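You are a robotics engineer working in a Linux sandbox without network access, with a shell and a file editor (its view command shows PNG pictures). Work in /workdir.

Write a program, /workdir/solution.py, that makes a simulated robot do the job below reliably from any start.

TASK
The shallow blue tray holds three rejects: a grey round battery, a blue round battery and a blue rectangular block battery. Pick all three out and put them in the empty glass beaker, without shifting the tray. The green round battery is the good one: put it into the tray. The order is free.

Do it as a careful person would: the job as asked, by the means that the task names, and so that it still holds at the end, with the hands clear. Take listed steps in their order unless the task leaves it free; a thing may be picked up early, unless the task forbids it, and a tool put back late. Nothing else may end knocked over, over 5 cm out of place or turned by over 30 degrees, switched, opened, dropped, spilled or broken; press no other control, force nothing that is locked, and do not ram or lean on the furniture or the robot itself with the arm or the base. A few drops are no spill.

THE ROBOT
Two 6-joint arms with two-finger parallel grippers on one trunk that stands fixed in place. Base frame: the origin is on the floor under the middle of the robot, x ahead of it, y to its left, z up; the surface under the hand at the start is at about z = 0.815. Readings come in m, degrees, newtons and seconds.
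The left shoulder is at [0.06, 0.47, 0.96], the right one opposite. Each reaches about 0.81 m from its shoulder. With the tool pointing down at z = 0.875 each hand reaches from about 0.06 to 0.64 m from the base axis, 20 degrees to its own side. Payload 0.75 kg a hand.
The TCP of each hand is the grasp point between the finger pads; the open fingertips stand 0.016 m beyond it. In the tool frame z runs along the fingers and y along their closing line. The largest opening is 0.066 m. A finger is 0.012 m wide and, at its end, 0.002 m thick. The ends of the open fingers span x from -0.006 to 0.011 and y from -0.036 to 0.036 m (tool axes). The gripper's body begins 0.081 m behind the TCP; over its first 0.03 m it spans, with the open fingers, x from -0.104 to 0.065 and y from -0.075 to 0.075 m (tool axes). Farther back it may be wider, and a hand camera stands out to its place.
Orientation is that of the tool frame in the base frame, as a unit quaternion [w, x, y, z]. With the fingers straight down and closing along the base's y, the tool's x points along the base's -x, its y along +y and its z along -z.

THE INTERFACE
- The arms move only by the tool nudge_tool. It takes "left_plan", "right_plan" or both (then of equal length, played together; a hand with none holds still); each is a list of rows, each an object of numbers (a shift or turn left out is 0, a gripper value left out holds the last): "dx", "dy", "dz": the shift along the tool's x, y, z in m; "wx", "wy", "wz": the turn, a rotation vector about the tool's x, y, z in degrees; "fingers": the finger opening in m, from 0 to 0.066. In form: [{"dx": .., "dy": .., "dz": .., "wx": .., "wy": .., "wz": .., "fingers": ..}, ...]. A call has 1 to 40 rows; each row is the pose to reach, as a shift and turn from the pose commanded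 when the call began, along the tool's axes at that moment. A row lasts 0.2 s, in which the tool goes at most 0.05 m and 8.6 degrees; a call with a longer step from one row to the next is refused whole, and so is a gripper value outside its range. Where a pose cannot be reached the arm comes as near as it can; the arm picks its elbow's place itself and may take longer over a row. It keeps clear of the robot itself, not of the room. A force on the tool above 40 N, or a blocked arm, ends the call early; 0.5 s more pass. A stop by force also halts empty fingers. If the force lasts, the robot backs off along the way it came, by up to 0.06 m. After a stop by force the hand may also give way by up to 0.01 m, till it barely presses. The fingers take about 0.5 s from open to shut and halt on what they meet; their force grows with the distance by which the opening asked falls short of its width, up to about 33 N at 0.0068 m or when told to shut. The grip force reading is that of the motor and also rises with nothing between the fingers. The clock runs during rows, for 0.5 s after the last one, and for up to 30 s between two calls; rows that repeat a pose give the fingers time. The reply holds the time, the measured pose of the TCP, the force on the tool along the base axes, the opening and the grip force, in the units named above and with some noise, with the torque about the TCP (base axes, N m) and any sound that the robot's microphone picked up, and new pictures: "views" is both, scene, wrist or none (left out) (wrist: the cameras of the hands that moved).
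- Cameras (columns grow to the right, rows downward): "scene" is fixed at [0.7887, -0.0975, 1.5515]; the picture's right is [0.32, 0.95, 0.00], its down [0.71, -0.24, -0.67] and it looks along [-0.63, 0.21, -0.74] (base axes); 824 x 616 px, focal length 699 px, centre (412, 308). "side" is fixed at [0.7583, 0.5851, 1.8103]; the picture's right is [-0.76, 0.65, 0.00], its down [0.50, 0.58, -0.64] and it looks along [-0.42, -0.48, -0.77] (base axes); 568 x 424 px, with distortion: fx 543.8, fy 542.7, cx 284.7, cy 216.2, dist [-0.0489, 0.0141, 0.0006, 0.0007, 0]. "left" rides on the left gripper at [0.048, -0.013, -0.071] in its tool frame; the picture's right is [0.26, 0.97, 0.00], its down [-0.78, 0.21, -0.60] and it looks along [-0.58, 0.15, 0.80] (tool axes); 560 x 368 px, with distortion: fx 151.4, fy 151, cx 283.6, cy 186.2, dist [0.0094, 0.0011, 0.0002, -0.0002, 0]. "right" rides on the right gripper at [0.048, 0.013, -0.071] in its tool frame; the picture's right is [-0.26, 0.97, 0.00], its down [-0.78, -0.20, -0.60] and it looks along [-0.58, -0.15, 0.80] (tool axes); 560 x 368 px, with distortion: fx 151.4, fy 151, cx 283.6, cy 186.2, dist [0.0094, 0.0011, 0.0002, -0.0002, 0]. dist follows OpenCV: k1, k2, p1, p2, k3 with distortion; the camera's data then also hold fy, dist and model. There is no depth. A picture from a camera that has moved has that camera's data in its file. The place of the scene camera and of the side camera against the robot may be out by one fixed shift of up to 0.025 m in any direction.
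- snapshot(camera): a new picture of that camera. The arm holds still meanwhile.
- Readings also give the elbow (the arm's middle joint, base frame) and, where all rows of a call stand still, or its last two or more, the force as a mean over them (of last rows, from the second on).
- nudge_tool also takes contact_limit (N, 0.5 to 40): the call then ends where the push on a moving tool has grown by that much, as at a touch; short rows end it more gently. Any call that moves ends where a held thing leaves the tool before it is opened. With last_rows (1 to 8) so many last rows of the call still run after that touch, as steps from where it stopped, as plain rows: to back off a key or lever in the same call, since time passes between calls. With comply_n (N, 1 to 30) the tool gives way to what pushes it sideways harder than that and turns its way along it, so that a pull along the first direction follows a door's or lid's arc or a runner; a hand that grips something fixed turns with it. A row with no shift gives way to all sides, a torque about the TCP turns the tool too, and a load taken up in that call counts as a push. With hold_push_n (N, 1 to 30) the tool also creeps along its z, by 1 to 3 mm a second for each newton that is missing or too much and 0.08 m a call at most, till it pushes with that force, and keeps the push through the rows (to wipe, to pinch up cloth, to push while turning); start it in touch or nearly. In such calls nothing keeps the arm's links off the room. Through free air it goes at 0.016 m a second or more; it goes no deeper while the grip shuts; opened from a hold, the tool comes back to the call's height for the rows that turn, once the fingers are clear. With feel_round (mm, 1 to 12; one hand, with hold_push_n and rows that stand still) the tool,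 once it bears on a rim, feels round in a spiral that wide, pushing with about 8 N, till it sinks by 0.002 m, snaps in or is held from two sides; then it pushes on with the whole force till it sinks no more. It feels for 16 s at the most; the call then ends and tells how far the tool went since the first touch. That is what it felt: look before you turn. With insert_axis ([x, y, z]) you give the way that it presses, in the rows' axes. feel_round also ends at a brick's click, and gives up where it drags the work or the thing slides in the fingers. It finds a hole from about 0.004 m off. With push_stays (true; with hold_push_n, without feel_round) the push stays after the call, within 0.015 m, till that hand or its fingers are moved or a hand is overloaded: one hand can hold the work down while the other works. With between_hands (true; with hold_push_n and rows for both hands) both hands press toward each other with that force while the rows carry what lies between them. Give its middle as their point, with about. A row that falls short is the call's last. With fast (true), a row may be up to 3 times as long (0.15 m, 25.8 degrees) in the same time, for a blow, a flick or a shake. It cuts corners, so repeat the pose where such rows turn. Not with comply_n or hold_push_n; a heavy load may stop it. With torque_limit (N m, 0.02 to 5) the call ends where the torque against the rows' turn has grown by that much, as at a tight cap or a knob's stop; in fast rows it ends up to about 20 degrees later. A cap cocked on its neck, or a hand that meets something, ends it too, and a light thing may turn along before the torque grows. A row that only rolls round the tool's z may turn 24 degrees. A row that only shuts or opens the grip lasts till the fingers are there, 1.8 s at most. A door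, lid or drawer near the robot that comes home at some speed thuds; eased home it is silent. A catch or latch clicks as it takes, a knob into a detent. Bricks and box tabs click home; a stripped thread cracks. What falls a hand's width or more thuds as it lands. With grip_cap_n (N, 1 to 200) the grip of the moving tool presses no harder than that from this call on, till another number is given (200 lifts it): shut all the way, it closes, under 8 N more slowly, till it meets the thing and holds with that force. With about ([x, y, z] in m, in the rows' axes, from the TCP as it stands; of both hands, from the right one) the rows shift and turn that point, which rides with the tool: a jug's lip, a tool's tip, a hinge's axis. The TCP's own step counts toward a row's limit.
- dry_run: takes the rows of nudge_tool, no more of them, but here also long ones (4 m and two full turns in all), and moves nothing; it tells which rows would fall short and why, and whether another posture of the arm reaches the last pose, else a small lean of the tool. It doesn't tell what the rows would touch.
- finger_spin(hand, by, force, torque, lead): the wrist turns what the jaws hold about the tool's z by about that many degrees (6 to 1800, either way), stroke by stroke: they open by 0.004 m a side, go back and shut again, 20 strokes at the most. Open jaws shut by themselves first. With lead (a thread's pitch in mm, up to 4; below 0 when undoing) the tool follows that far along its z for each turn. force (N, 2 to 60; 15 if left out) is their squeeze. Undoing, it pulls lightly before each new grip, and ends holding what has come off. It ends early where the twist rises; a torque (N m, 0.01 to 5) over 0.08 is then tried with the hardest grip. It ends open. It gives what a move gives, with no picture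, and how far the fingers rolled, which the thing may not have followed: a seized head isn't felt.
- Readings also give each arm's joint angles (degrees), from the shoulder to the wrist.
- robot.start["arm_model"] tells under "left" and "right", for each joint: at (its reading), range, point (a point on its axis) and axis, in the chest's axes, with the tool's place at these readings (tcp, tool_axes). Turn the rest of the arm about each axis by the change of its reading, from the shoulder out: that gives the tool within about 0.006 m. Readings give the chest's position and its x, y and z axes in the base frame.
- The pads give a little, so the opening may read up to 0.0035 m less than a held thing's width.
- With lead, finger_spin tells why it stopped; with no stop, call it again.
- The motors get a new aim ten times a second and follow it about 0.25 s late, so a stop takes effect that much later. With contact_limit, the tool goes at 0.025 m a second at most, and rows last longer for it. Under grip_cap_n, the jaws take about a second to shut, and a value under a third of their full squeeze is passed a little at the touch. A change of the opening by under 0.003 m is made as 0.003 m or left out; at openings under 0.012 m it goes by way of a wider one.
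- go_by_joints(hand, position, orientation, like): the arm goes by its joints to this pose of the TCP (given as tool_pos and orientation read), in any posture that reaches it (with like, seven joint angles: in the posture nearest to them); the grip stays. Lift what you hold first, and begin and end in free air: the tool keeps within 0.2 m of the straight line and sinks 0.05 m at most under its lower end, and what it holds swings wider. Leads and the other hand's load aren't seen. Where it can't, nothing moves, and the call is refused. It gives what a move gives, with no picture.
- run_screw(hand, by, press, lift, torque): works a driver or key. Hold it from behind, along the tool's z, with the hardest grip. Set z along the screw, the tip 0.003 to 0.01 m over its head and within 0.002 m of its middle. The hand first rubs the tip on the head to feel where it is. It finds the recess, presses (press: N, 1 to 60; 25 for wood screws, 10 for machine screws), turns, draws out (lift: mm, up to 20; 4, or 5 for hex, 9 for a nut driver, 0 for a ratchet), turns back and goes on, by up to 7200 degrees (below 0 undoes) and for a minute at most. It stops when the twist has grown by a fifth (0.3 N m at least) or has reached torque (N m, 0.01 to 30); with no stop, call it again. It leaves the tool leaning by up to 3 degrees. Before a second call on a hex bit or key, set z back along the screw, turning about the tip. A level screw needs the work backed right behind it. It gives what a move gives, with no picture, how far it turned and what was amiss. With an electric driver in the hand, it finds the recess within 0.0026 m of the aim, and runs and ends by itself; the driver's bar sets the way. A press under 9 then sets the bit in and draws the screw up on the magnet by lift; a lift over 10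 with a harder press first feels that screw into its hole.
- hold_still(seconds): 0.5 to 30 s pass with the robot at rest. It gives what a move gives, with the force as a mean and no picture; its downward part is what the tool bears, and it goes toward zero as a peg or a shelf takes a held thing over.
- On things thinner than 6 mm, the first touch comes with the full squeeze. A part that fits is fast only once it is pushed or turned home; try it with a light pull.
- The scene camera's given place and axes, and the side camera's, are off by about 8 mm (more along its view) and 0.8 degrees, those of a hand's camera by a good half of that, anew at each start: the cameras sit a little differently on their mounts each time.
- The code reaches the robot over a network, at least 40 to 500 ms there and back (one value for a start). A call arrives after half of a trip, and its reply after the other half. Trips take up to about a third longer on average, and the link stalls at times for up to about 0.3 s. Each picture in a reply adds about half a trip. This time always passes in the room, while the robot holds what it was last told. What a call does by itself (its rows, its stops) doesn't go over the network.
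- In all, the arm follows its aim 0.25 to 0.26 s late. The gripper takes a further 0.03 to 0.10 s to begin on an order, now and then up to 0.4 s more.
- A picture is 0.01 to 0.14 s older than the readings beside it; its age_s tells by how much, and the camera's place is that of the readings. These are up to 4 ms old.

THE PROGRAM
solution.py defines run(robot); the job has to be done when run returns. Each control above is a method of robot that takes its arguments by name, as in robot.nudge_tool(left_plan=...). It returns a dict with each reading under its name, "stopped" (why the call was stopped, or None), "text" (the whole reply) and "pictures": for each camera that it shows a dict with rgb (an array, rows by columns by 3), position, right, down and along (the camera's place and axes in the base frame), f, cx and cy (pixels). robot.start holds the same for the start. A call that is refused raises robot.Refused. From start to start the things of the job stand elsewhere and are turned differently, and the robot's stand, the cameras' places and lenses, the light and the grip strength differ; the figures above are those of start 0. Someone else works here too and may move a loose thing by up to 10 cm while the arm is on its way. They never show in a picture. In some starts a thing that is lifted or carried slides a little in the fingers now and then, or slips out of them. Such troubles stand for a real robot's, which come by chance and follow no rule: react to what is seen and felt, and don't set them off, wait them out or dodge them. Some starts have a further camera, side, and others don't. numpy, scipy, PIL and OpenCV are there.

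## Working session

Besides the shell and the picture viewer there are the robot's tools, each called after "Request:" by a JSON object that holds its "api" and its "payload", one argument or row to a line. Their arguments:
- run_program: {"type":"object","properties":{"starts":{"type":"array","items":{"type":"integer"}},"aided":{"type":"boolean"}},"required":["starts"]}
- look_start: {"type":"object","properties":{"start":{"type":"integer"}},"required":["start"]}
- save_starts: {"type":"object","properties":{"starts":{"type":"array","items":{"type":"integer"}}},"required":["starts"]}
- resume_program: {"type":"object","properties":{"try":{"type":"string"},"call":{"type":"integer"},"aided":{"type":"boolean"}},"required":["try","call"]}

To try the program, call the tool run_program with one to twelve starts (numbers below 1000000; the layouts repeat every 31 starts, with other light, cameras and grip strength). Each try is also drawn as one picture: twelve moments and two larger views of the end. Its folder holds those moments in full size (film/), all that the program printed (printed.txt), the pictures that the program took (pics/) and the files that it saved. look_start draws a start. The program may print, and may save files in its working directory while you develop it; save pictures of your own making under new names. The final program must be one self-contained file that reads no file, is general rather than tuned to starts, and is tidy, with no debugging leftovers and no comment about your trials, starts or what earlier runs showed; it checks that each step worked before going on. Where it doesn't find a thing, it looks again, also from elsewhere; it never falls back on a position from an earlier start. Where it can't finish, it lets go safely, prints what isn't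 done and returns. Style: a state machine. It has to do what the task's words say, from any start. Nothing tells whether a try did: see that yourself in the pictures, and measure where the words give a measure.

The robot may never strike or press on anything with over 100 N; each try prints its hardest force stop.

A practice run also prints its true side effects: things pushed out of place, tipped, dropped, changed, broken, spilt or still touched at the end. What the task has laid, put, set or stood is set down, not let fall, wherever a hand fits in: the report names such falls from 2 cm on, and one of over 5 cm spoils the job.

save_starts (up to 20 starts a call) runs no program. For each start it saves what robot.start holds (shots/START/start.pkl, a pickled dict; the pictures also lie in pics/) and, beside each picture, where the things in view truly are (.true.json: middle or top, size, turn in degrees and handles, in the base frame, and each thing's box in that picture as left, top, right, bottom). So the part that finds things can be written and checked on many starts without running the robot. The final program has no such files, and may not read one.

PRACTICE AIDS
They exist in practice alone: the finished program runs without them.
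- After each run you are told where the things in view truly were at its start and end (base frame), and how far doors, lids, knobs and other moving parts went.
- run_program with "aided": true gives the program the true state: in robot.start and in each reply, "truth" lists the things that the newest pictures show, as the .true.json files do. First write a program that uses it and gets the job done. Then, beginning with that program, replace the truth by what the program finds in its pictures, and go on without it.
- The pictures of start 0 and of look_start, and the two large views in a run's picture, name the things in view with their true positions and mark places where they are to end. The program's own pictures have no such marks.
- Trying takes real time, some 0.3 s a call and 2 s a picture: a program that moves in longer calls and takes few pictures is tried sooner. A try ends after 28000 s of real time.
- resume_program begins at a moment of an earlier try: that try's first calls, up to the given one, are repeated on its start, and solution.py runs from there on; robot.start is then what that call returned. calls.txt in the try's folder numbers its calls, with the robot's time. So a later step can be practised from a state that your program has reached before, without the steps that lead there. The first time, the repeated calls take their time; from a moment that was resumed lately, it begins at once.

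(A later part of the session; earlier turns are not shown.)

View /workdir/out/a.jpg

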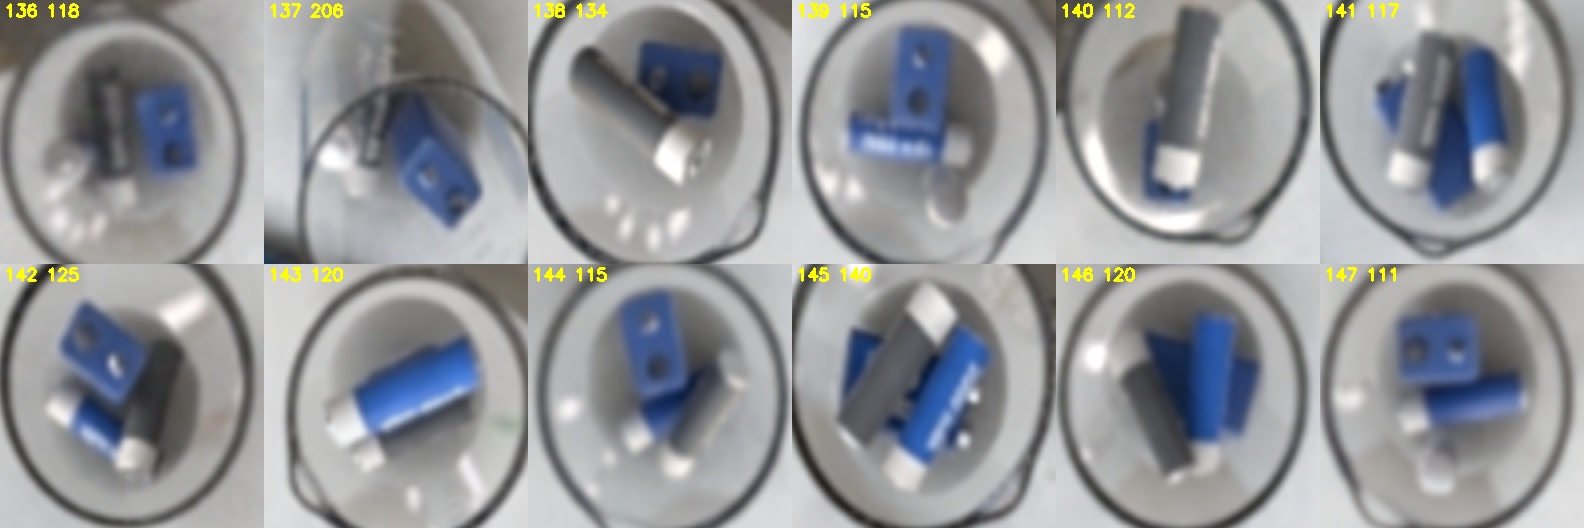

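```bash
cd /workdir/dev; ls; cat build.py; cat t32.py; ls /workdir; ls -d /workdir/*/032* /workdir/032* 2>/dev/null | head -20
```

```text
build.py
col.py
common.py
core.py
e1.py
e2.py
e3.py
ed.py
err.pkl
err.py
fin.py
final_021.py
final_027.py
fing.pkl
fing.py
fing2.py
fing3.py
fric.pkl
fric.py
held_set.py
kin.py
kin2.py
lib.py
looks.py
p1.py
p2.py
p3.py
p4.py
p5.py
p6.py
p7.py
probe_fine.py
probe_lib.py
probe_touch.py
rep.py
seg.py
shape.py
src
src_011
src_016
src_018
src_021
src_026
src_028
src_032
summ.py
summ2.py
t1.py
t10.py
t11.py
t12.py
t13.py
t14.py
t15.pkl
t15.py
t16.py
t17.py
t18.py
t19.py
t2.py
t20.py
t21.py
t22.py
t23.py
t24.py
t25.py
t26.py
t27.py
t28.py
t29.py
t3.py
t30.py
t31.py
t32.py
t4.py
t5.py
t6.py
t7.py
t8.py
t9.py
t_b.py
t_c.py
t_false.py
t_h.py
t_h2.py
t_h3.py
t_h4.py
t_held.py
t_lag.py
t_mv.py
t_plan.py
t_plan2.py
t_q.py
t_red.py
t_scene.py
t_scene2.py
t_slide.py
t_tight.py
t_tray.py
tail.py
tail_lay.py
tail_settle.py
tail_slip.py
tail_wall.py
tau.py
tray1.py
wv.py
import glob,sys
core=''.join(open(f).read() for f in sorted(glob.glob('/workdir/dev/src/*.py')))
core=core.rstrip('\n')+'\n'
open('/workdir/dev/core.py','w').write(core)
if len(sys.argv)>1:
    tail='' if sys.argv[1]=='final' else open('/workdir/dev/'+sys.argv[1]).read()
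    open('/workdir/solution.py','w').write(core+tail)
# last look into the beaker of each run: python t32.py 031 [starts...]
from lib import *
import json,os
from multiprocessing import Pool
def one(d):
    for f in sorted(glob.glob(d+'/pics/*_left.png')+glob.glob(d+'/pics/*_right.png'))[::-1]:
        j=json.load(open(f[:-4]+'.json')); j['rgb']=cv2.imread(f)[:,:,::-1]
        if j['position'][2]<1.03: continue
        v=C.fixed_view(j); e=v.eye
        b,s=C.find_rims(v,[(e[0]-0.07,e[0]+0.07),(e[1]-0.07,e[1]+0.07)])[0]
        if s>0.45:
            return label(crop(v,b.centre-[0,0,0.02],r=33,s=4),d.split('start')[1]+' '+os.path.basename(f)[:3])
    return np.zeros((264,264,3),np.uint8)
ds=sorted(sum((glob.glob(f'/workdir/runs/{a}*') for a in sys.argv[1:]),[]))
with Pool(2) as p: ims=p.map(one,ds)
while len(ims)%6: ims.append(ims[0]*0)
cv2.imwrite('/workdir/out/a.jpg',np.vstack([np.hstack(ims[i:i+6]) for i in range(0,len(ims),6)]))
dev
out
pics
runs
shots
solution.py
start0
/workdir/runs/032_start136
/workdir/runs/032_start137
/workdir/runs/032_start138
/workdir/runs/032_start139
/workdir/runs/032_start140
/workdir/runs/032_start141
/workdir/runs/032_start142
/workdir/runs/032_start143
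/workdir/runs/032_start144
/workdir/runs/032_start145
/workdir/runs/032_start146
/workdir/runs/032_start147
```

```bash
cd /workdir/dev; cat src/a_head.py src/b_things.py src/c_vision.py 2>/dev/null | head -700; ls src
```

```text
"""Move three reject batteries from the tray to the beaker and the green one into the tray.

The fixed camera says roughly where things are. Every grasp and release is then aimed by fitting
the known shapes to the hand's own camera, which is calibrated on the fingers it sees. The job
itself is the state machine in class Job. Lengths are in metres and angles in radians.
"""
import copy
import itertools
from dataclasses import dataclass, replace
from enum import Enum, auto

import cv2
import numpy as np
from scipy.ndimage import gaussian_filter1d
from scipy.spatial.transform import Rotation

DEG = np.pi / 180
X, Y, Z = np.eye(3)
DOWN = np.diag([-1.0, 1.0, -1.0])

TABLE = 0.815
WORK_AREA = ((0.15, 0.78), (-0.50, 0.45))
TRAY_FLOOR = 0.0035
TRAY_CORNER = 0.008
TRAY_WALL = 0.004
TRAY_TAPER = 0.003
TRAY_BEAD = 0.0015
RIM_RADIUS = 0.034
BEAKER_BORE = 0.033
SLEEVE = (-0.0245, 0.0135)

TIP = np.array([0.0036, 0.0, 0.016])
MAX_OPENING = 0.066


# ---------------------------------------------------------------- geometry

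def turn(vector):
    return Rotation.from_rotvec(vector).as_matrix()


def turn_vector(matrix):
    return Rotation.from_matrix(matrix).as_rotvec()


def about(axis, angles):
    return turn(np.multiply.outer(angles, axis))


def length(vectors):
    return np.linalg.norm(vectors, axis=-1)


def unit(vectors):
    return vectors / np.maximum(length(vectors), 1e-12)[..., None]


def combinations(*values):
    return np.array(list(itertools.product(*values)), float)


def ramp(values, low, high):
    """-1 at low, +1 at high."""
    return np.clip(2 * (values - low) / (high - low) - 1, -1, 1)


def circle(radius, count):
    angles = np.arange(count) * 2 * np.pi / count
    return radius * np.c_[np.cos(angles), np.sin(angles), np.zeros(count)]


def rounded_rectangle(half_x, half_y, radius, z):
    arcs = circle(radius, 16)
    quarters = [np.roll(arcs, -4 * k, axis=0)[:5] + [sx * (half_x - radius), sy * (half_y - radius), z]
                for k, (sx, sy) in enumerate(((1, 1), (-1, 1), (-1, -1), (1, -1)))]
    return np.vstack(quarters)


def corner_distance(beyond):
    """Distance from a solid with square corners, given how far the point is beyond each of its faces."""
    return length(np.maximum(beyond, 0)) + np.minimum(beyond.max(-1), 0)


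def hull_order(points, eye):
    """Indices of the points that make up their silhouette as seen from eye, in order."""
    along = unit(points.mean(0) - eye)
    across = unit(np.cross(along, np.eye(3)[np.abs(along).argmin()]))
    rays = (points - eye) @ np.array([across, np.cross(along, across), along]).T
    flat = 1000 * rays[:, :2] / np.maximum(rays[:, 2:], 1e-3)
    return cv2.convexHull(flat.astype(np.float32), returnPoints=False).ravel()


def trace(corners, eye, count):
    """Evenly spaced points on a closed contour, with their outward normals as seen from eye."""
    edges = np.roll(corners, -1, axis=0) - corners
    seen = length(np.cross(edges, unit(corners - eye)))
    ends = np.cumsum(seen)
    marks = (np.arange(count) + 0.5) / count * ends[-1]
    index = np.searchsorted(ends, marks)
    points = corners[index] + edges[index] * (1 - (ends[index] - marks) / seen[index])[:, None]
    normals = unit(np.cross(edges[index], points - eye))
    return points, normals * np.sign(np.sum(normals * (points - points.mean(0))))


def finger_corners(opening, side, sections):
    """Corners of one finger's cross sections (z, x from, x to, inner y, outer y) in the tool frame."""
    return np.array([[x, side * (opening / 2 + y), z]
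                     for z, x0, x1, y0, y1 in sections for x in (x0, x1) for y in (y0, y1)])


FINGER = ((0.016, -0.0012, 0.0085, 0.0, 0.0018),
          (-0.024, -0.0164, 0.0164, 0.0042, 0.0196),
          (-0.050, -0.029, 0.031, 0.004, 0.027),
          (-0.066, -0.031, 0.029, 0.004, 0.027))


# ---------------------------------------------------------------- the things of the job

# By the light and what it lies on, a grey thing stands out at one or another of these levels of brightness.
GREYS = {'near black': 0.35, 'dark grey': 0.47, 'grey': 0.65, 'light grey': 0.9}


@dataclass(eq=False)
class Thing:
    """A shape of known size at a pose. A cell's x runs toward its cap, a block's z toward its terminals."""
    name: str
    shape: str
    colour: str
    half: np.ndarray
    centre: np.ndarray = None
    axes: np.ndarray = None

    def at(self, centre, axes):
        return replace(self, centre=centre, axes=axes)

    def seen_from(self, position, axes):
        return self.at((self.centre - position) @ axes, axes.T @ self.axes)

    def carried_by(self, position, axes):
        return self.at(position + axes @ self.centre, axes @ self.axes)

    def local(self, points):
        return (points - self.centre) @ self.axes

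    def world(self, points):
        return self.centre + points @ self.axes.T

    @property
    def half_height(self):
        rise = np.abs(self.axes[2])
        if self.shape == 'cell':
            return rise[0] * self.half[0] + np.hypot(rise[1], rise[2]) * self.half[1]
        return rise @ self.half

    @property
    def top(self):
        return self.centre[2] + self.half_height

    @property
    def bottom(self):
        return self.centre[2] - self.half_height

    @property
    def on_tray_floor(self):
        return self.bottom > TABLE + TRAY_FLOOR / 2

    def rests(self):
        """The ways it can lie on a level surface."""
        if self.shape == 'block':
            return [np.eye(3), about(X, 90 * DEG), about(Y, 90 * DEG)]
        return [np.eye(3)]

    def shades(self):
        return [replace(self, colour=colour) for colour in GREYS] if self.colour in GREYS else [self]

    def corners(self):
        """Points, in its own frame, whose hull is the thing."""
        a, b, c = self.half
        if self.shape == 'tray':
            return np.vstack([rounded_rectangle(a, b, TRAY_CORNER, c),
                              rounded_rectangle(a - TRAY_TAPER, b - TRAY_TAPER, TRAY_CORNER - TRAY_TAPER, -c)])
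        if self.shape == 'block':
            return np.vstack([rounded_rectangle(a, b, 0.002, z) for z in (-c, c)])
        if self.shape == 'cell':
            return np.vstack([np.roll(circle(b, 12), 1, axis=1) + end * X for end in (-a, a)])
        return np.vstack([circle(a, 24) + end * Z for end in (-c, c)])

    def outline(self, eye, count):
        """Points and normals of the contour that shows best: silhouette, a cell's sleeve, the beaker's rim."""
        own_eye = self.local(eye)
        if self.shape == 'beaker':
            contour = circle(RIM_RADIUS, 72) + self.half[2] * Z
        elif self.shape == 'cell':
            facing = unit(own_eye * [0, 1, 1])
            angles = np.linspace(-90, 90, 9)[:, None] * DEG
            arc = self.half[1] * (np.cos(angles) * facing + np.sin(angles) * np.cross(X, facing))
            contour = np.vstack([arc + SLEEVE[0] * X, arc[::-1] + SLEEVE[1] * X])
        else:
            corners = self.corners()
            contour = corners[hull_order(corners, own_eye)]
        return trace(self.world(contour), eye, count)

    def rim_edges(self, eye):
        """The tray's rim where it stands out: its outer edge, or its inner edge on walls that face the eye."""
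        a, b, c = self.half - TRAY_BEAD
        points, normals = trace(self.world(rounded_rectangle(a, b, TRAY_CORNER - TRAY_BEAD, c)), eye, 160)
        beyond = self.side_distance(points + 0.001 * unit(eye - points)) - self.side_distance(points)
        normals[beyond > 0.00015] *= -1
        return points + TRAY_BEAD * normals, normals

    def side_distance(self, points):
        """Level distance from the outer side of the tray or the beaker; below zero within."""
        flat = self.local(points)[..., :2]
        if self.shape == 'tray':
            return corner_distance(np.abs(flat) - self.half[:2] + TRAY_CORNER) - TRAY_CORNER
        return length(flat) - self.half[0]

    def surrounds(self, point):
        return self.shape in ('tray', 'beaker') and self.side_distance(point) < -TRAY_WALL

    def distance(self, points, within):
        """Distance of points from the thing; from within the tray, from all that lies beyond its wall."""
        own = np.abs(self.local(points))
        if self.shape == 'block':
            return corner_distance(own - self.half)
        if self.shape == 'cell':
            return corner_distance(np.stack([own[..., 0], length(own[..., 1:])], -1) - self.half[:2])
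        side = self.side_distance(points)
        if within:
            side = -side - TRAY_WALL if self.shape == 'tray' else np.maximum(side, BEAKER_BORE - self.half[0] - side)
        return corner_distance(np.stack([side, points[..., 2] - self.top], -1))


CELL_HALF = np.array([0.025, 0.007, 0.007])
MODELS = {thing.name: thing for thing in (
    Thing('tray', 'tray', 'teal', np.array([0.0425, 0.065, 0.009])),
    Thing('beaker', 'beaker', 'glass', np.array([0.036, 0.036, 0.0475])),
    Thing('block battery', 'block', 'blue', np.array([0.013, 0.009, 0.0225])),
    Thing('blue battery', 'cell', 'blue', CELL_HALF),
    Thing('grey battery', 'cell', 'grey', CELL_HALF),
    Thing('green battery', 'cell', 'green', CELL_HALF))}
REJECTS = ('block battery', 'blue battery', 'grey battery')
GOOD = 'green battery'
BATTERIES = (*REJECTS, GOOD)


# ---------------------------------------------------------------- seeing

class View:
    """One undistorted picture, balanced so that the table is white, with the camera's pose."""

    def __init__(self, picture, eye, axes, pivot):
        self.eye, self.axes, self.pivot = eye, axes, pivot
        self.focal = np.array([picture['f'], picture.get('fy', picture['f'])])
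        self.middle = np.array([picture['cx'], picture['cy']])
        lens = np.array([[self.focal[0], 0, self.middle[0]], [0, self.focal[1], self.middle[1]], [0, 0, 1]])
        distortion = np.array(picture.get('dist', np.zeros(5)), float)
        raw = np.asarray(picture['rgb'], np.float32)
        rgb = cv2.undistort(raw, lens, distortion)
        self.clear = (cv2.undistort(np.ones_like(raw[..., 0]), lens, distortion) > 0.99).astype(np.float32)
        spots = combinations(np.arange(0.25, 0.7, 0.01), np.arange(-0.3, 0.3, 0.01), [TABLE])
        table = self.sample(rgb, self.pixels(spots))
        table = table[table.min(1) > 40]
        if len(table) < 100:
            table = rgb.reshape(-1, 3)
        white = np.median(table[table.min(1) >= np.percentile(table.min(1), 50)], axis=0)
        self.rgb = cv2.GaussianBlur(rgb / np.maximum(white, 1), (0, 0), 0.7)
        self.grey = self.rgb.mean(2)

    def pixels(self, points):
        rays = (points - self.eye) @ self.axes
        return rays[..., :2] / np.maximum(rays[..., 2:], 1e-4) * self.focal + self.middle

    def pixel_size(self, point):
        return (point - self.eye) @ self.axes[:, 2] / self.focal[0]

    def ground(self, pixel, z):
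        ray = self.axes @ np.r_[(pixel - self.middle) / self.focal, 1]
        return self.eye + ray * (z - self.eye[2]) / min(ray[2], -1e-6)

    @staticmethod
    def sample(image, pixels):
        grid = np.clip(pixels, -1e4, 1e4).astype(np.float32).reshape(len(pixels), -1, 2)
        return cv2.remap(image, grid, None, cv2.INTER_LINEAR).reshape(pixels.shape[:-1] + image.shape[2:])

    def silhouette(self, points, margin=0):
        mask = np.zeros(self.clear.shape, np.uint8)
        hull = cv2.convexHull(np.clip(self.pixels(points), -4000, 4000).round().astype(np.int32))
        cv2.fillConvexPoly(mask, hull, 1)
        if margin:
            cv2.polylines(mask, [hull], True, 1, 2 * margin)
        return mask > 0

    def hide(self, points, margin=2):
        """Leave out of all later fits whatever lies behind the hull of these points."""
        self.clear[self.silhouette(points, margin)] = 0

    def correct(self, skew):
        """Raise the camera by skew[0] and tilt it about the hand by skew[1:]."""
        tilt = turn([skew[1], skew[2], 0])
        self.eye = self.pivot + tilt @ (self.eye - self.pivot) + skew[0] * Z
        self.axes = tilt @ self.axes
        self.pivot = self.pivot + skew[0] * Z

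    def differs_from(self, earlier):
        """Where something has come or gone since an earlier view of the same fixed camera, with a margin."""
        differs = (np.abs(self.rgb - earlier.rgb).max(2) > 0.2).astype(np.uint8)
        return cv2.dilate(cv2.morphologyEx(differs, cv2.MORPH_OPEN, np.ones((3, 3))), np.ones((9, 9))) > 0

    def shows_table(self, points):
        """For each of a group of points close together, whether it shows the plain table top."""
        colours = self.sample(self.rgb, self.pixels(points))
        level = np.median(colours, axis=(-2, -1), keepdims=True)
        return (colours.min(-1) > 0.65) & (np.abs(colours - level).max(-1) < 0.14)

    def evidence(self, colour):
        """Per pixel, from -1 to 1, how much it looks like that colour."""
        r, g, b = cv2.split(self.rgb)
        tint = (b - r) / (b + 0.05)
        hue = (g - r + 0.012) / (np.maximum(b - r, 0) + 0.024)
        if colour == 'teal':
            return np.minimum(ramp(tint, 0.2, 0.45), np.minimum(ramp(hue, 0.2, 0.45), ramp(hue, 1.0, 0.8)))
        if colour == 'blue':
            return np.min([ramp(tint, 0.15, 0.35), ramp(hue, 0.51, 0.39), ramp(b, 0.12, 0.3)], axis=0)
        if colour == 'green':
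            return ramp((g - np.maximum(r, b)) / (g + 0.05), 0.03, 0.2)
        pale = ramp(np.ptp(self.rgb, axis=2) / (self.rgb.max(2) + 0.05), 0.55, 0.3)
        unlettered = cv2.morphologyEx(self.grey, cv2.MORPH_OPEN, np.ones((3, 3)))
        return np.min([pale, ramp(unlettered - GREYS[colour], 0.1, -0.1), -self.evidence('green')], axis=0)


def edge_offsets(view, feature, pixels, normals, reach, ridge=False):
    """How far along each normal the feature drops most steeply (or has its trough), and how clearly."""
    steps = np.arange(-reach - 2, reach + 2.01, 0.5)
    lines = pixels[:, None] + normals[:, None] * steps[:, None]
    profile = view.sample(feature, lines)
    if ridge:
        response = 4 * gaussian_filter1d(profile, 2.4, axis=1, order=2)
    else:
        response = -2 * gaussian_filter1d(profile, 1.2, axis=1, order=1)
    best = response[:, 4:-4].argmax(1) + 4
    rows = np.arange(len(best))
    before, peak, after = (response[rows, best + k] for k in (-1, 0, 1))
    fraction = np.clip(0.5 * (before - after) / np.minimum(before - 2 * peak + after, -1e-9), -1, 1)
    clear = view.sample(view.clear, lines).min(1) > 0.99
    return steps[best] + 0.5 * fraction, peak * clear, clear


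def fit_outline(view, outline, move, spread, feature, faintest, reaches, ridge=False):
    """Find the parameters x for which move(points, x) lays the outline on the feature's edges.

    outline(x) gives points and normals before the move, and spread is how far each parameter is
    expected to be from zero. Returns x and the share of the visible outline that was found.
    """
    x = np.zeros(len(spread))
    for reach in reaches:
        points, outward = outline(x)
        pixels = view.pixels(move(points, x))
        tangents = view.pixels(move(points + 1e-4 * np.cross(outward, unit(points - view.eye)), x)) - pixels
        normals = unit(tangents[:, ::-1] * [1, -1])
        normals *= np.sign(np.sum(normals * (view.pixels(move(points + 1e-4 * outward, x)) - pixels), 1))[:, None]
        offsets, strength, clear = edge_offsets(view, feature, pixels, normals, reach, ridge)
        slopes = np.stack([np.sum((view.pixels(move(points, x + 1e-3 * spread * e)) - pixels) * normals, 1) * 1e3
                           for e in np.eye(len(x))], 1)
        step = np.zeros(len(x))
        for tolerance in (reach, reach / 2, reach / 4, reach / 4):
            errors = offsets - slopes @ step
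            weights = (strength > faintest) / (1 + (errors / tolerance) ** 2) ** 2
            weighted = slopes.T * weights
            step = np.linalg.solve(weighted @ slopes + np.eye(len(x)), weighted @ offsets - x / spread)
        x = x + step * spread
    return x, np.mean((strength > faintest) & (np.abs(errors) < 1.0)) / max(clear.mean(), 0.5)


def refine(view, thing, skew_spread):
    """Fit a thing that stands level; with it, how much the hand is higher and more tilted than thought."""
    def slide(points, x):
        return thing.centre + (points - thing.centre) @ about(Z, x[2]).T + [x[0], x[1], 0]

    def move(points, x):
        return view.pivot + (slide(points, x) - view.pivot - x[3] * Z) @ turn([x[4], x[5], 0])

    def outline(x):
        eye = view.eye - [x[0], x[1], 0]
        return thing.rim_edges(eye) if thing.shape == 'tray' else thing.outline(eye, 96)

    spread = np.maximum(np.r_[0.008, 0.008, 8 * DEG * (thing.shape != 'beaker'), skew_spread], 1e-6)
    if thing.shape == 'tray':
        feature, faintest, reaches = view.rgb[..., 2] - view.rgb[..., 0], 0.012, (10, 8, 6, 4, 3, 2, 2)
    elif thing.shape == 'beaker':
        feature, faintest, reaches = np.log(view.grey + 0.05), 0.03, (6, 4, 3, 2, 2)
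    elif thing.shape == 'cell' and thing.on_tray_floor and thing.colour != 'green':
        feature, faintest, reaches = np.log(view.rgb[..., 0] + 0.05), 0.05, (5, 4, 3, 2)
    else:
        feature, faintest, reaches = view.evidence(thing.colour), 0.15, (5, 4, 3, 2)
    x, share = fit_outline(view, outline, move, spread, feature, faintest, reaches, thing.shape == 'beaker')
    return thing.at(slide(thing.centre, x), about(Z, x[2]) @ thing.axes), x[3:], share


def match(view, thing, evidence, shifts):
    """For each shift of the thing, how well the evidence fills its outline and stops there (-1 to 1)."""
    points, normals = thing.outline(view.eye, 28)
    middle = points.mean(0)
    inside = np.vstack([points - 0.002 * normals, middle + 0.45 * (points[::2] - middle)])
    filled = view.sample(evidence, view.pixels(inside + shifts[:, None])).mean(1)
    spilt = view.sample(evidence, view.pixels(points + 0.003 * normals + shifts[:, None])).mean(1)
    return 0.6 * filled - 0.4 * spilt


def search(view, poses, evidence, radius):
    """The best of the poses, each shifted by up to radius, and its score."""
    step = 0.004 if poses[0].shape == 'tray' else 0.002
    offsets = np.arange(-int(radius / step), int(radius / step) + 1) * step
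    shifts = combinations(offsets, offsets, [0])
    scores = np.array([match(view, pose, evidence, shifts) for pose in poses])
    k, j = np.unravel_index(scores.argmax(), scores.shape)
    return poses[k].at(poses[k].centre + shifts[j], poses[k].axes), scores[k, j]


def blobs(view, model, evidence):
    """Spots on the table where a patch of the model's colour is large enough, with their reach."""
    count, _, stats, middles = cv2.connectedComponentsWithStats((evidence > 0).astype(np.uint8))
    found = []
    for k in range(1, count):
        spot = view.ground(middles[k], TABLE + model.half.min())
        share = stats[k, cv2.CC_STAT_AREA] * view.pixel_size(spot) ** 2 / (4 * np.sort(model.half)[1:].prod())
        if in_work_area(spot) and 0.15 < share < 8:
            found.append((abs(np.log(share)), spot * [1, 1, 0] + TABLE * Z, 0.012 + 0.01 * np.sqrt(share)))
    return [entry[1:] for entry in sorted(found, key=lambda entry: entry[0])[:12]]


def in_work_area(point):
    return all(low < value < high for value, (low, high) in zip(point, WORK_AREA))


def find_rims(view, area=WORK_AREA):
    """Places where the beaker's dark rim may be, best first, each with a score up to 1."""
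    model, step = MODELS['beaker'], 0.00125
    border = 36
    xs, ys = (np.arange(low - border * step, high + border * step, step) for low, high in area)
    plane = np.stack(np.broadcast_arrays(xs[:, None], ys, TABLE + 2 * model.half[2]), -1)
    pixels = view.pixels(plane)
    top = cv2.GaussianBlur(view.sample(np.log(view.grey + 0.05), pixels), (0, 0), 0.6)
    top[view.sample(view.clear, pixels) < 0.99] = np.nan

    def shifted(offset):
        i, j = border + np.round(offset[:2] / step).astype(int)
        return top[i:i + len(xs) - 2 * border, j:j + len(ys) - 2 * border]

    total = 0
    for radius in RIM_RADIUS * np.array([0.95, 1.0, 1.05]):
        votes = seen = 0
        for way in circle(1, 48):
            beside = np.minimum(shifted(way * (radius - 0.004)), shifted(way * (radius + 0.004)))
            vote = np.clip((beside - shifted(way * radius)) / 0.12, -0.3, 1)
            votes, seen = votes + np.nan_to_num(vote), seen + np.isfinite(vote)
        total = np.maximum(total, votes / np.maximum(seen, 30))
    found = []
    for _ in range(4):
        i, j = np.unravel_index(total.argmax(), total.shape)
        centre = np.array([xs[i + border], ys[j + border], TABLE + model.half[2]])
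        found.append((model.at(centre, np.eye(3)), float(total[i, j])))
        total[max(i - 24, 0):i + 24, max(j - 24, 0):j + 24] = -1
    return found


def nominal_mount(hand):
    """Place and axes of a hand's camera in the tool frame, as drawn."""
    side = 1 if hand == 'left' else -1
    right, along = unit(np.array([0.2565 * side, 0.9665, 0])), unit(np.array([-0.5775, 0.1533 * side, 0.802]))
    return np.array([0.048, -0.013 * side, -0.071]), np.array([right, np.cross(along, right), along]).T


def calibrate_mount(pictures, hand):
    """The camera's true place and axes in the tool frame, from pictures of the wide open fingertips."""
    eye, axes = nominal_mount(hand)
    views = [View(picture, eye, axes, eye) for picture in pictures]
    view = views[0]
    brightest = np.max([each.rgb.max(2) / np.percentile(each.grey[:150], 80) for each in views], axis=0)

    def outline(shift):
        found = []
        for side in (-1, 1):
            corners = finger_corners(MAX_OPENING, side, FINGER[:2])
            points, normals = trace(corners[hull_order(corners, eye + shift)], eye + shift, 120)
            keep = points[:, 2] > FINGER[1][0] + 0.001
            found.append((points[keep], normals[keep]))
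        return tuple(np.vstack(part) for part in zip(*found))

    points, normals = outline(np.zeros(3))
    shifts = combinations(*[np.arange(-0.0168, 0.017, 0.0012)] * 3)
    dark = cv2.GaussianBlur(ramp(brightest, 0.9, 0.5), (0, 0), 1.0)
    inner, outer = (view.sample(dark, view.pixels(points[::2] + gap * normals[::2] - shifts[:, None]))
                    for gap in (-0.001, 0.001))
    first = shifts[(inner - outer).mean(1).argmax()]

    def move(points, x):
        return eye + (points - eye - first - x[:3]) @ turn(x[3:])

    spread = np.r_[[0.004] * 3, [0.35 * DEG] * 3]
    x, share = fit_outline(view, lambda x: outline(first + x[:3]), move, spread, -brightest, 0.03, (4, 3, 2, 2))
    return eye + first + x[:3], turn(x[3:]) @ axes, share


def hide_fingers(view, position, axes, opening):
    for side in (-1, 1):
        for sections in zip(FINGER, FINGER[1:]):
            view.hide(position + finger_corners(opening, side, sections) @ axes.T)


def surface_under(point, tray):
    return TABLE + TRAY_FLOOR * (tray is not None and tray.surrounds(point))


def cap_contrast(view, cell):
    """How much whiter the cell's cap is than the tray, or than the table on either side of it."""
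    white = np.where(view.clear > 0, view.rgb.min(2), np.float32(0.7))
    lines = combinations(np.arange(-0.015, 0.016, 0.003), [0.017, 0.0195, 0.022], [0.003])[:, [1, 0, 2]]
    profile = view.sample(white, view.pixels(cell.world(lines))).reshape(-1, 3).mean(1)
    if cell.on_tray_floor:
        return profile[4:7].mean() - 0.4
    return np.max(profile[3:-3] - np.maximum(profile[:-6], profile[6:]))


def facing_its_cap(view, cell):
    """The cell with the same sleeve, turned so that its cap is at the whiter end."""
    other = cell.at(cell.world(sum(SLEEVE) * X), cell.axes @ about(Z, np.pi))
    return max((cell, other), key=lambda each: cap_contrast(view, each))


def standing(thing, tray):
    """The thing let down on the table or the tray's floor."""
    height = surface_under(thing.centre, None if thing.shape == 'tray' else tray) + thing.half_height
    return thing.at(np.r_[thing.centre[:2], height], thing.axes)


def locate(view, model, tray=None, spots=None):
    """Poses and scores of a tray or battery, the clearest first, near the given spots or anywhere in view."""
    found = []
    for shade in model.shades():
        evidence = view.evidence(shade.colour) * view.clear
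        for spot, radius in blobs(view, shade, evidence) if spots is None else spots:
            found += [pose_near(view, shade.at(spot, rest), tray, evidence, radius) for rest in model.rests()]
    return sorted(found, key=lambda entry: -clarity(view, *entry))


def pose_near(view, guess, tray, evidence, radius):
    """The best pose, and its score, of a thing that lies as guessed but may be turned any way and shifted."""
    def best_near(spot, reach):
        poses = [standing(guess.at(spot, about(Z, yaw) @ guess.axes), tray) for yaw in np.arange(0, 180, 12) * DEG]
        thing, score = search(view, poses, evidence, reach)
        return standing(thing, tray), score

    thing, score = best_near(guess.centre, radius)
    if thing.shape == 'cell':
        return facing_its_cap(view, thing), score
    if thing.shape == 'block' and score > 0.3:
        # The silhouette of so tall a thing changes from place to place.
        thing = refine(view, best_near(thing.centre, 0.012)[0], np.zeros(3))[0]
        score = match(view, thing, evidence, np.zeros((1, 3)))[0]
    return thing, score


def candidates(view, model, tray=None):
    return find_rims(view) if model.shape == 'beaker' else locate(view, model, tray)


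def clarity(view, thing, score):
    """The score, raised to up to 2.6 for a battery that lies free and shows its cap, as a shadow does not."""
    if thing.name not in BATTERIES:
        return score
    points, normals = thing.outline(view.eye, 28)
    around = np.vstack([points + gap * normals for gap in (0.012, 0.022)])
    free = 1 if thing.on_tray_floor else view.shows_table(around).mean()
    cap = cap_contrast(view, thing) if thing.shape == 'cell' else 0.2
    return (score + free + 2 * np.clip(cap, -0.1, 0.3)) * np.clip(score / 0.4, 0, 1)


def clear_batteries(view, model, tray, hints):
    """Poses and scores of a battery, the likeliest first. Less will do for a reject that lies at one of the hints."""
    steps = 0.025 * combinations([-1, 0, 1], [-1, 0, 1], [0])
    found = locate(view, model, tray)
    found += locate(view, model, tray, [(hint + step, 0.014) for hint in hints for step in steps])
    found = [entry for entry in found if entry[1] > (0.72 if model.name == GOOD else 0.4)]
    margins = []
    for battery, score in found:
        likely = model.name in REJECTS and any(length((battery.centre - hint)[:2]) < 0.055 for hint in hints)
        margins.append(clarity(view, battery, score) - (1.25 if likely else 1.65))
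    return [found[k] for k in np.argsort(margins)[::-1] if margins[k] > 0]


def relocate(view, thing, radius):
    """The thing's pose and score, if it has at most shifted by radius and turned a little."""
    if thing.shape == 'beaker':
        return find_rims(view, [(middle - radius, middle + radius) for middle in thing.centre[:2]])[0]
    poses = [thing.at(thing.centre, about(Z, yaw * DEG) @ thing.axes) for yaw in (0, -7, 7)]
    return search(view, poses, view.evidence(thing.colour) * view.clear, radius)


def tray_area(view, tray):
    """The part of the picture in which the tray and what it holds can show."""
    return view.silhouette(tray.world(np.vstack([tray.corners(), tray.corners() + 0.03 * Z])))


def read_tray(view, models, tray):
    """Poses and scores of those of the like-coloured batteries that account best for that colour in the tray.

    Also returns the area that they account for, which counts the less the worse they fit.
    """
    best = [], 0
    for model in models:
        for battery, score in locate(view, model, tray, [(tray.centre, 0.055)]):
            if score < 0.5 or not battery.on_tray_floor:
                continue
            covered = view.silhouette(battery.outline(view.eye, 48)[0])
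            filled = (view.evidence(battery.colour) * view.clear)[covered].sum()
            area = filled * (score * view.pixel_size(battery.centre)) ** 2 - 0.007 ** 2
            if battery.shape == 'cell':
                area += 0.01 ** 2 * ramp(cap_contrast(view, battery), -0.1, 0.3)
            remainder = copy.copy(view)
            remainder.clear = view.clear * ~covered
            more, more_area = read_tray(remainder, [each for each in models if each is not model], tray)
            if area + more_area > best[1]:
                best = [(battery, score), *more], area + more_area
    return best


def beaker_floor(view, beaker):
    """The colours of the beaker's floor, and of what lies on it, on a grid of 2 mm."""
    ticks = np.arange(-0.034, 0.035, 0.002)
    grid = combinations(ticks, ticks, [0.012 - beaker.half[2]])
    return view.sample(view.rgb, view.pixels(beaker.centre + grid[length(grid[:, :2]) < 0.034]))


def has_gained(before, after):
    """Whether two sights of the beaker's floor differ by at least a third of a battery's end."""
    return np.sum(np.abs(after - before).max(1) > 0.12) > 12


def is_bare(view, spots):
    """For each spot, whether there is nothing but table top for a finger's length around it."""
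    around = np.vstack([circle(radius, 16) for radius in (0.012, 0.03, 0.05)])
    return view.shows_table(spots[:, None] + around).all(1)


a_head.py
b_things.py
c_vision.py
d_arm.py
e_plan.py
f_job.py
```

```bash
cd /workdir/runs/032_start138; ls; ls pics | tail -30; cat printed.txt | tail -40
```

```text
calls.txt
film
film.png
log.pkl
looks.pkl
pics
printed.txt
solution.py
trace.txt
120_right.json
120_right.png
121_right.json
121_right.png
123_right.json
123_right.png
134_left.json
134_left.png
137_scene.json
137_scene.png
138_side.json
138_side.png
139_right.json
139_right.png
140_right.json
140_right.png
142_scene.json
142_scene.png
143_side.json
143_side.png
144_right.json
144_right.png
145_right.json
145_right.png
162_right.json
162_right.png
164_right.json
164_right.png
186_right.json
186_right.png
Setback: the beaker is no longer where it was
Setback: the beaker is no longer where it was
Done: the three rejects are in the beaker and the green battery is in the tray.
```

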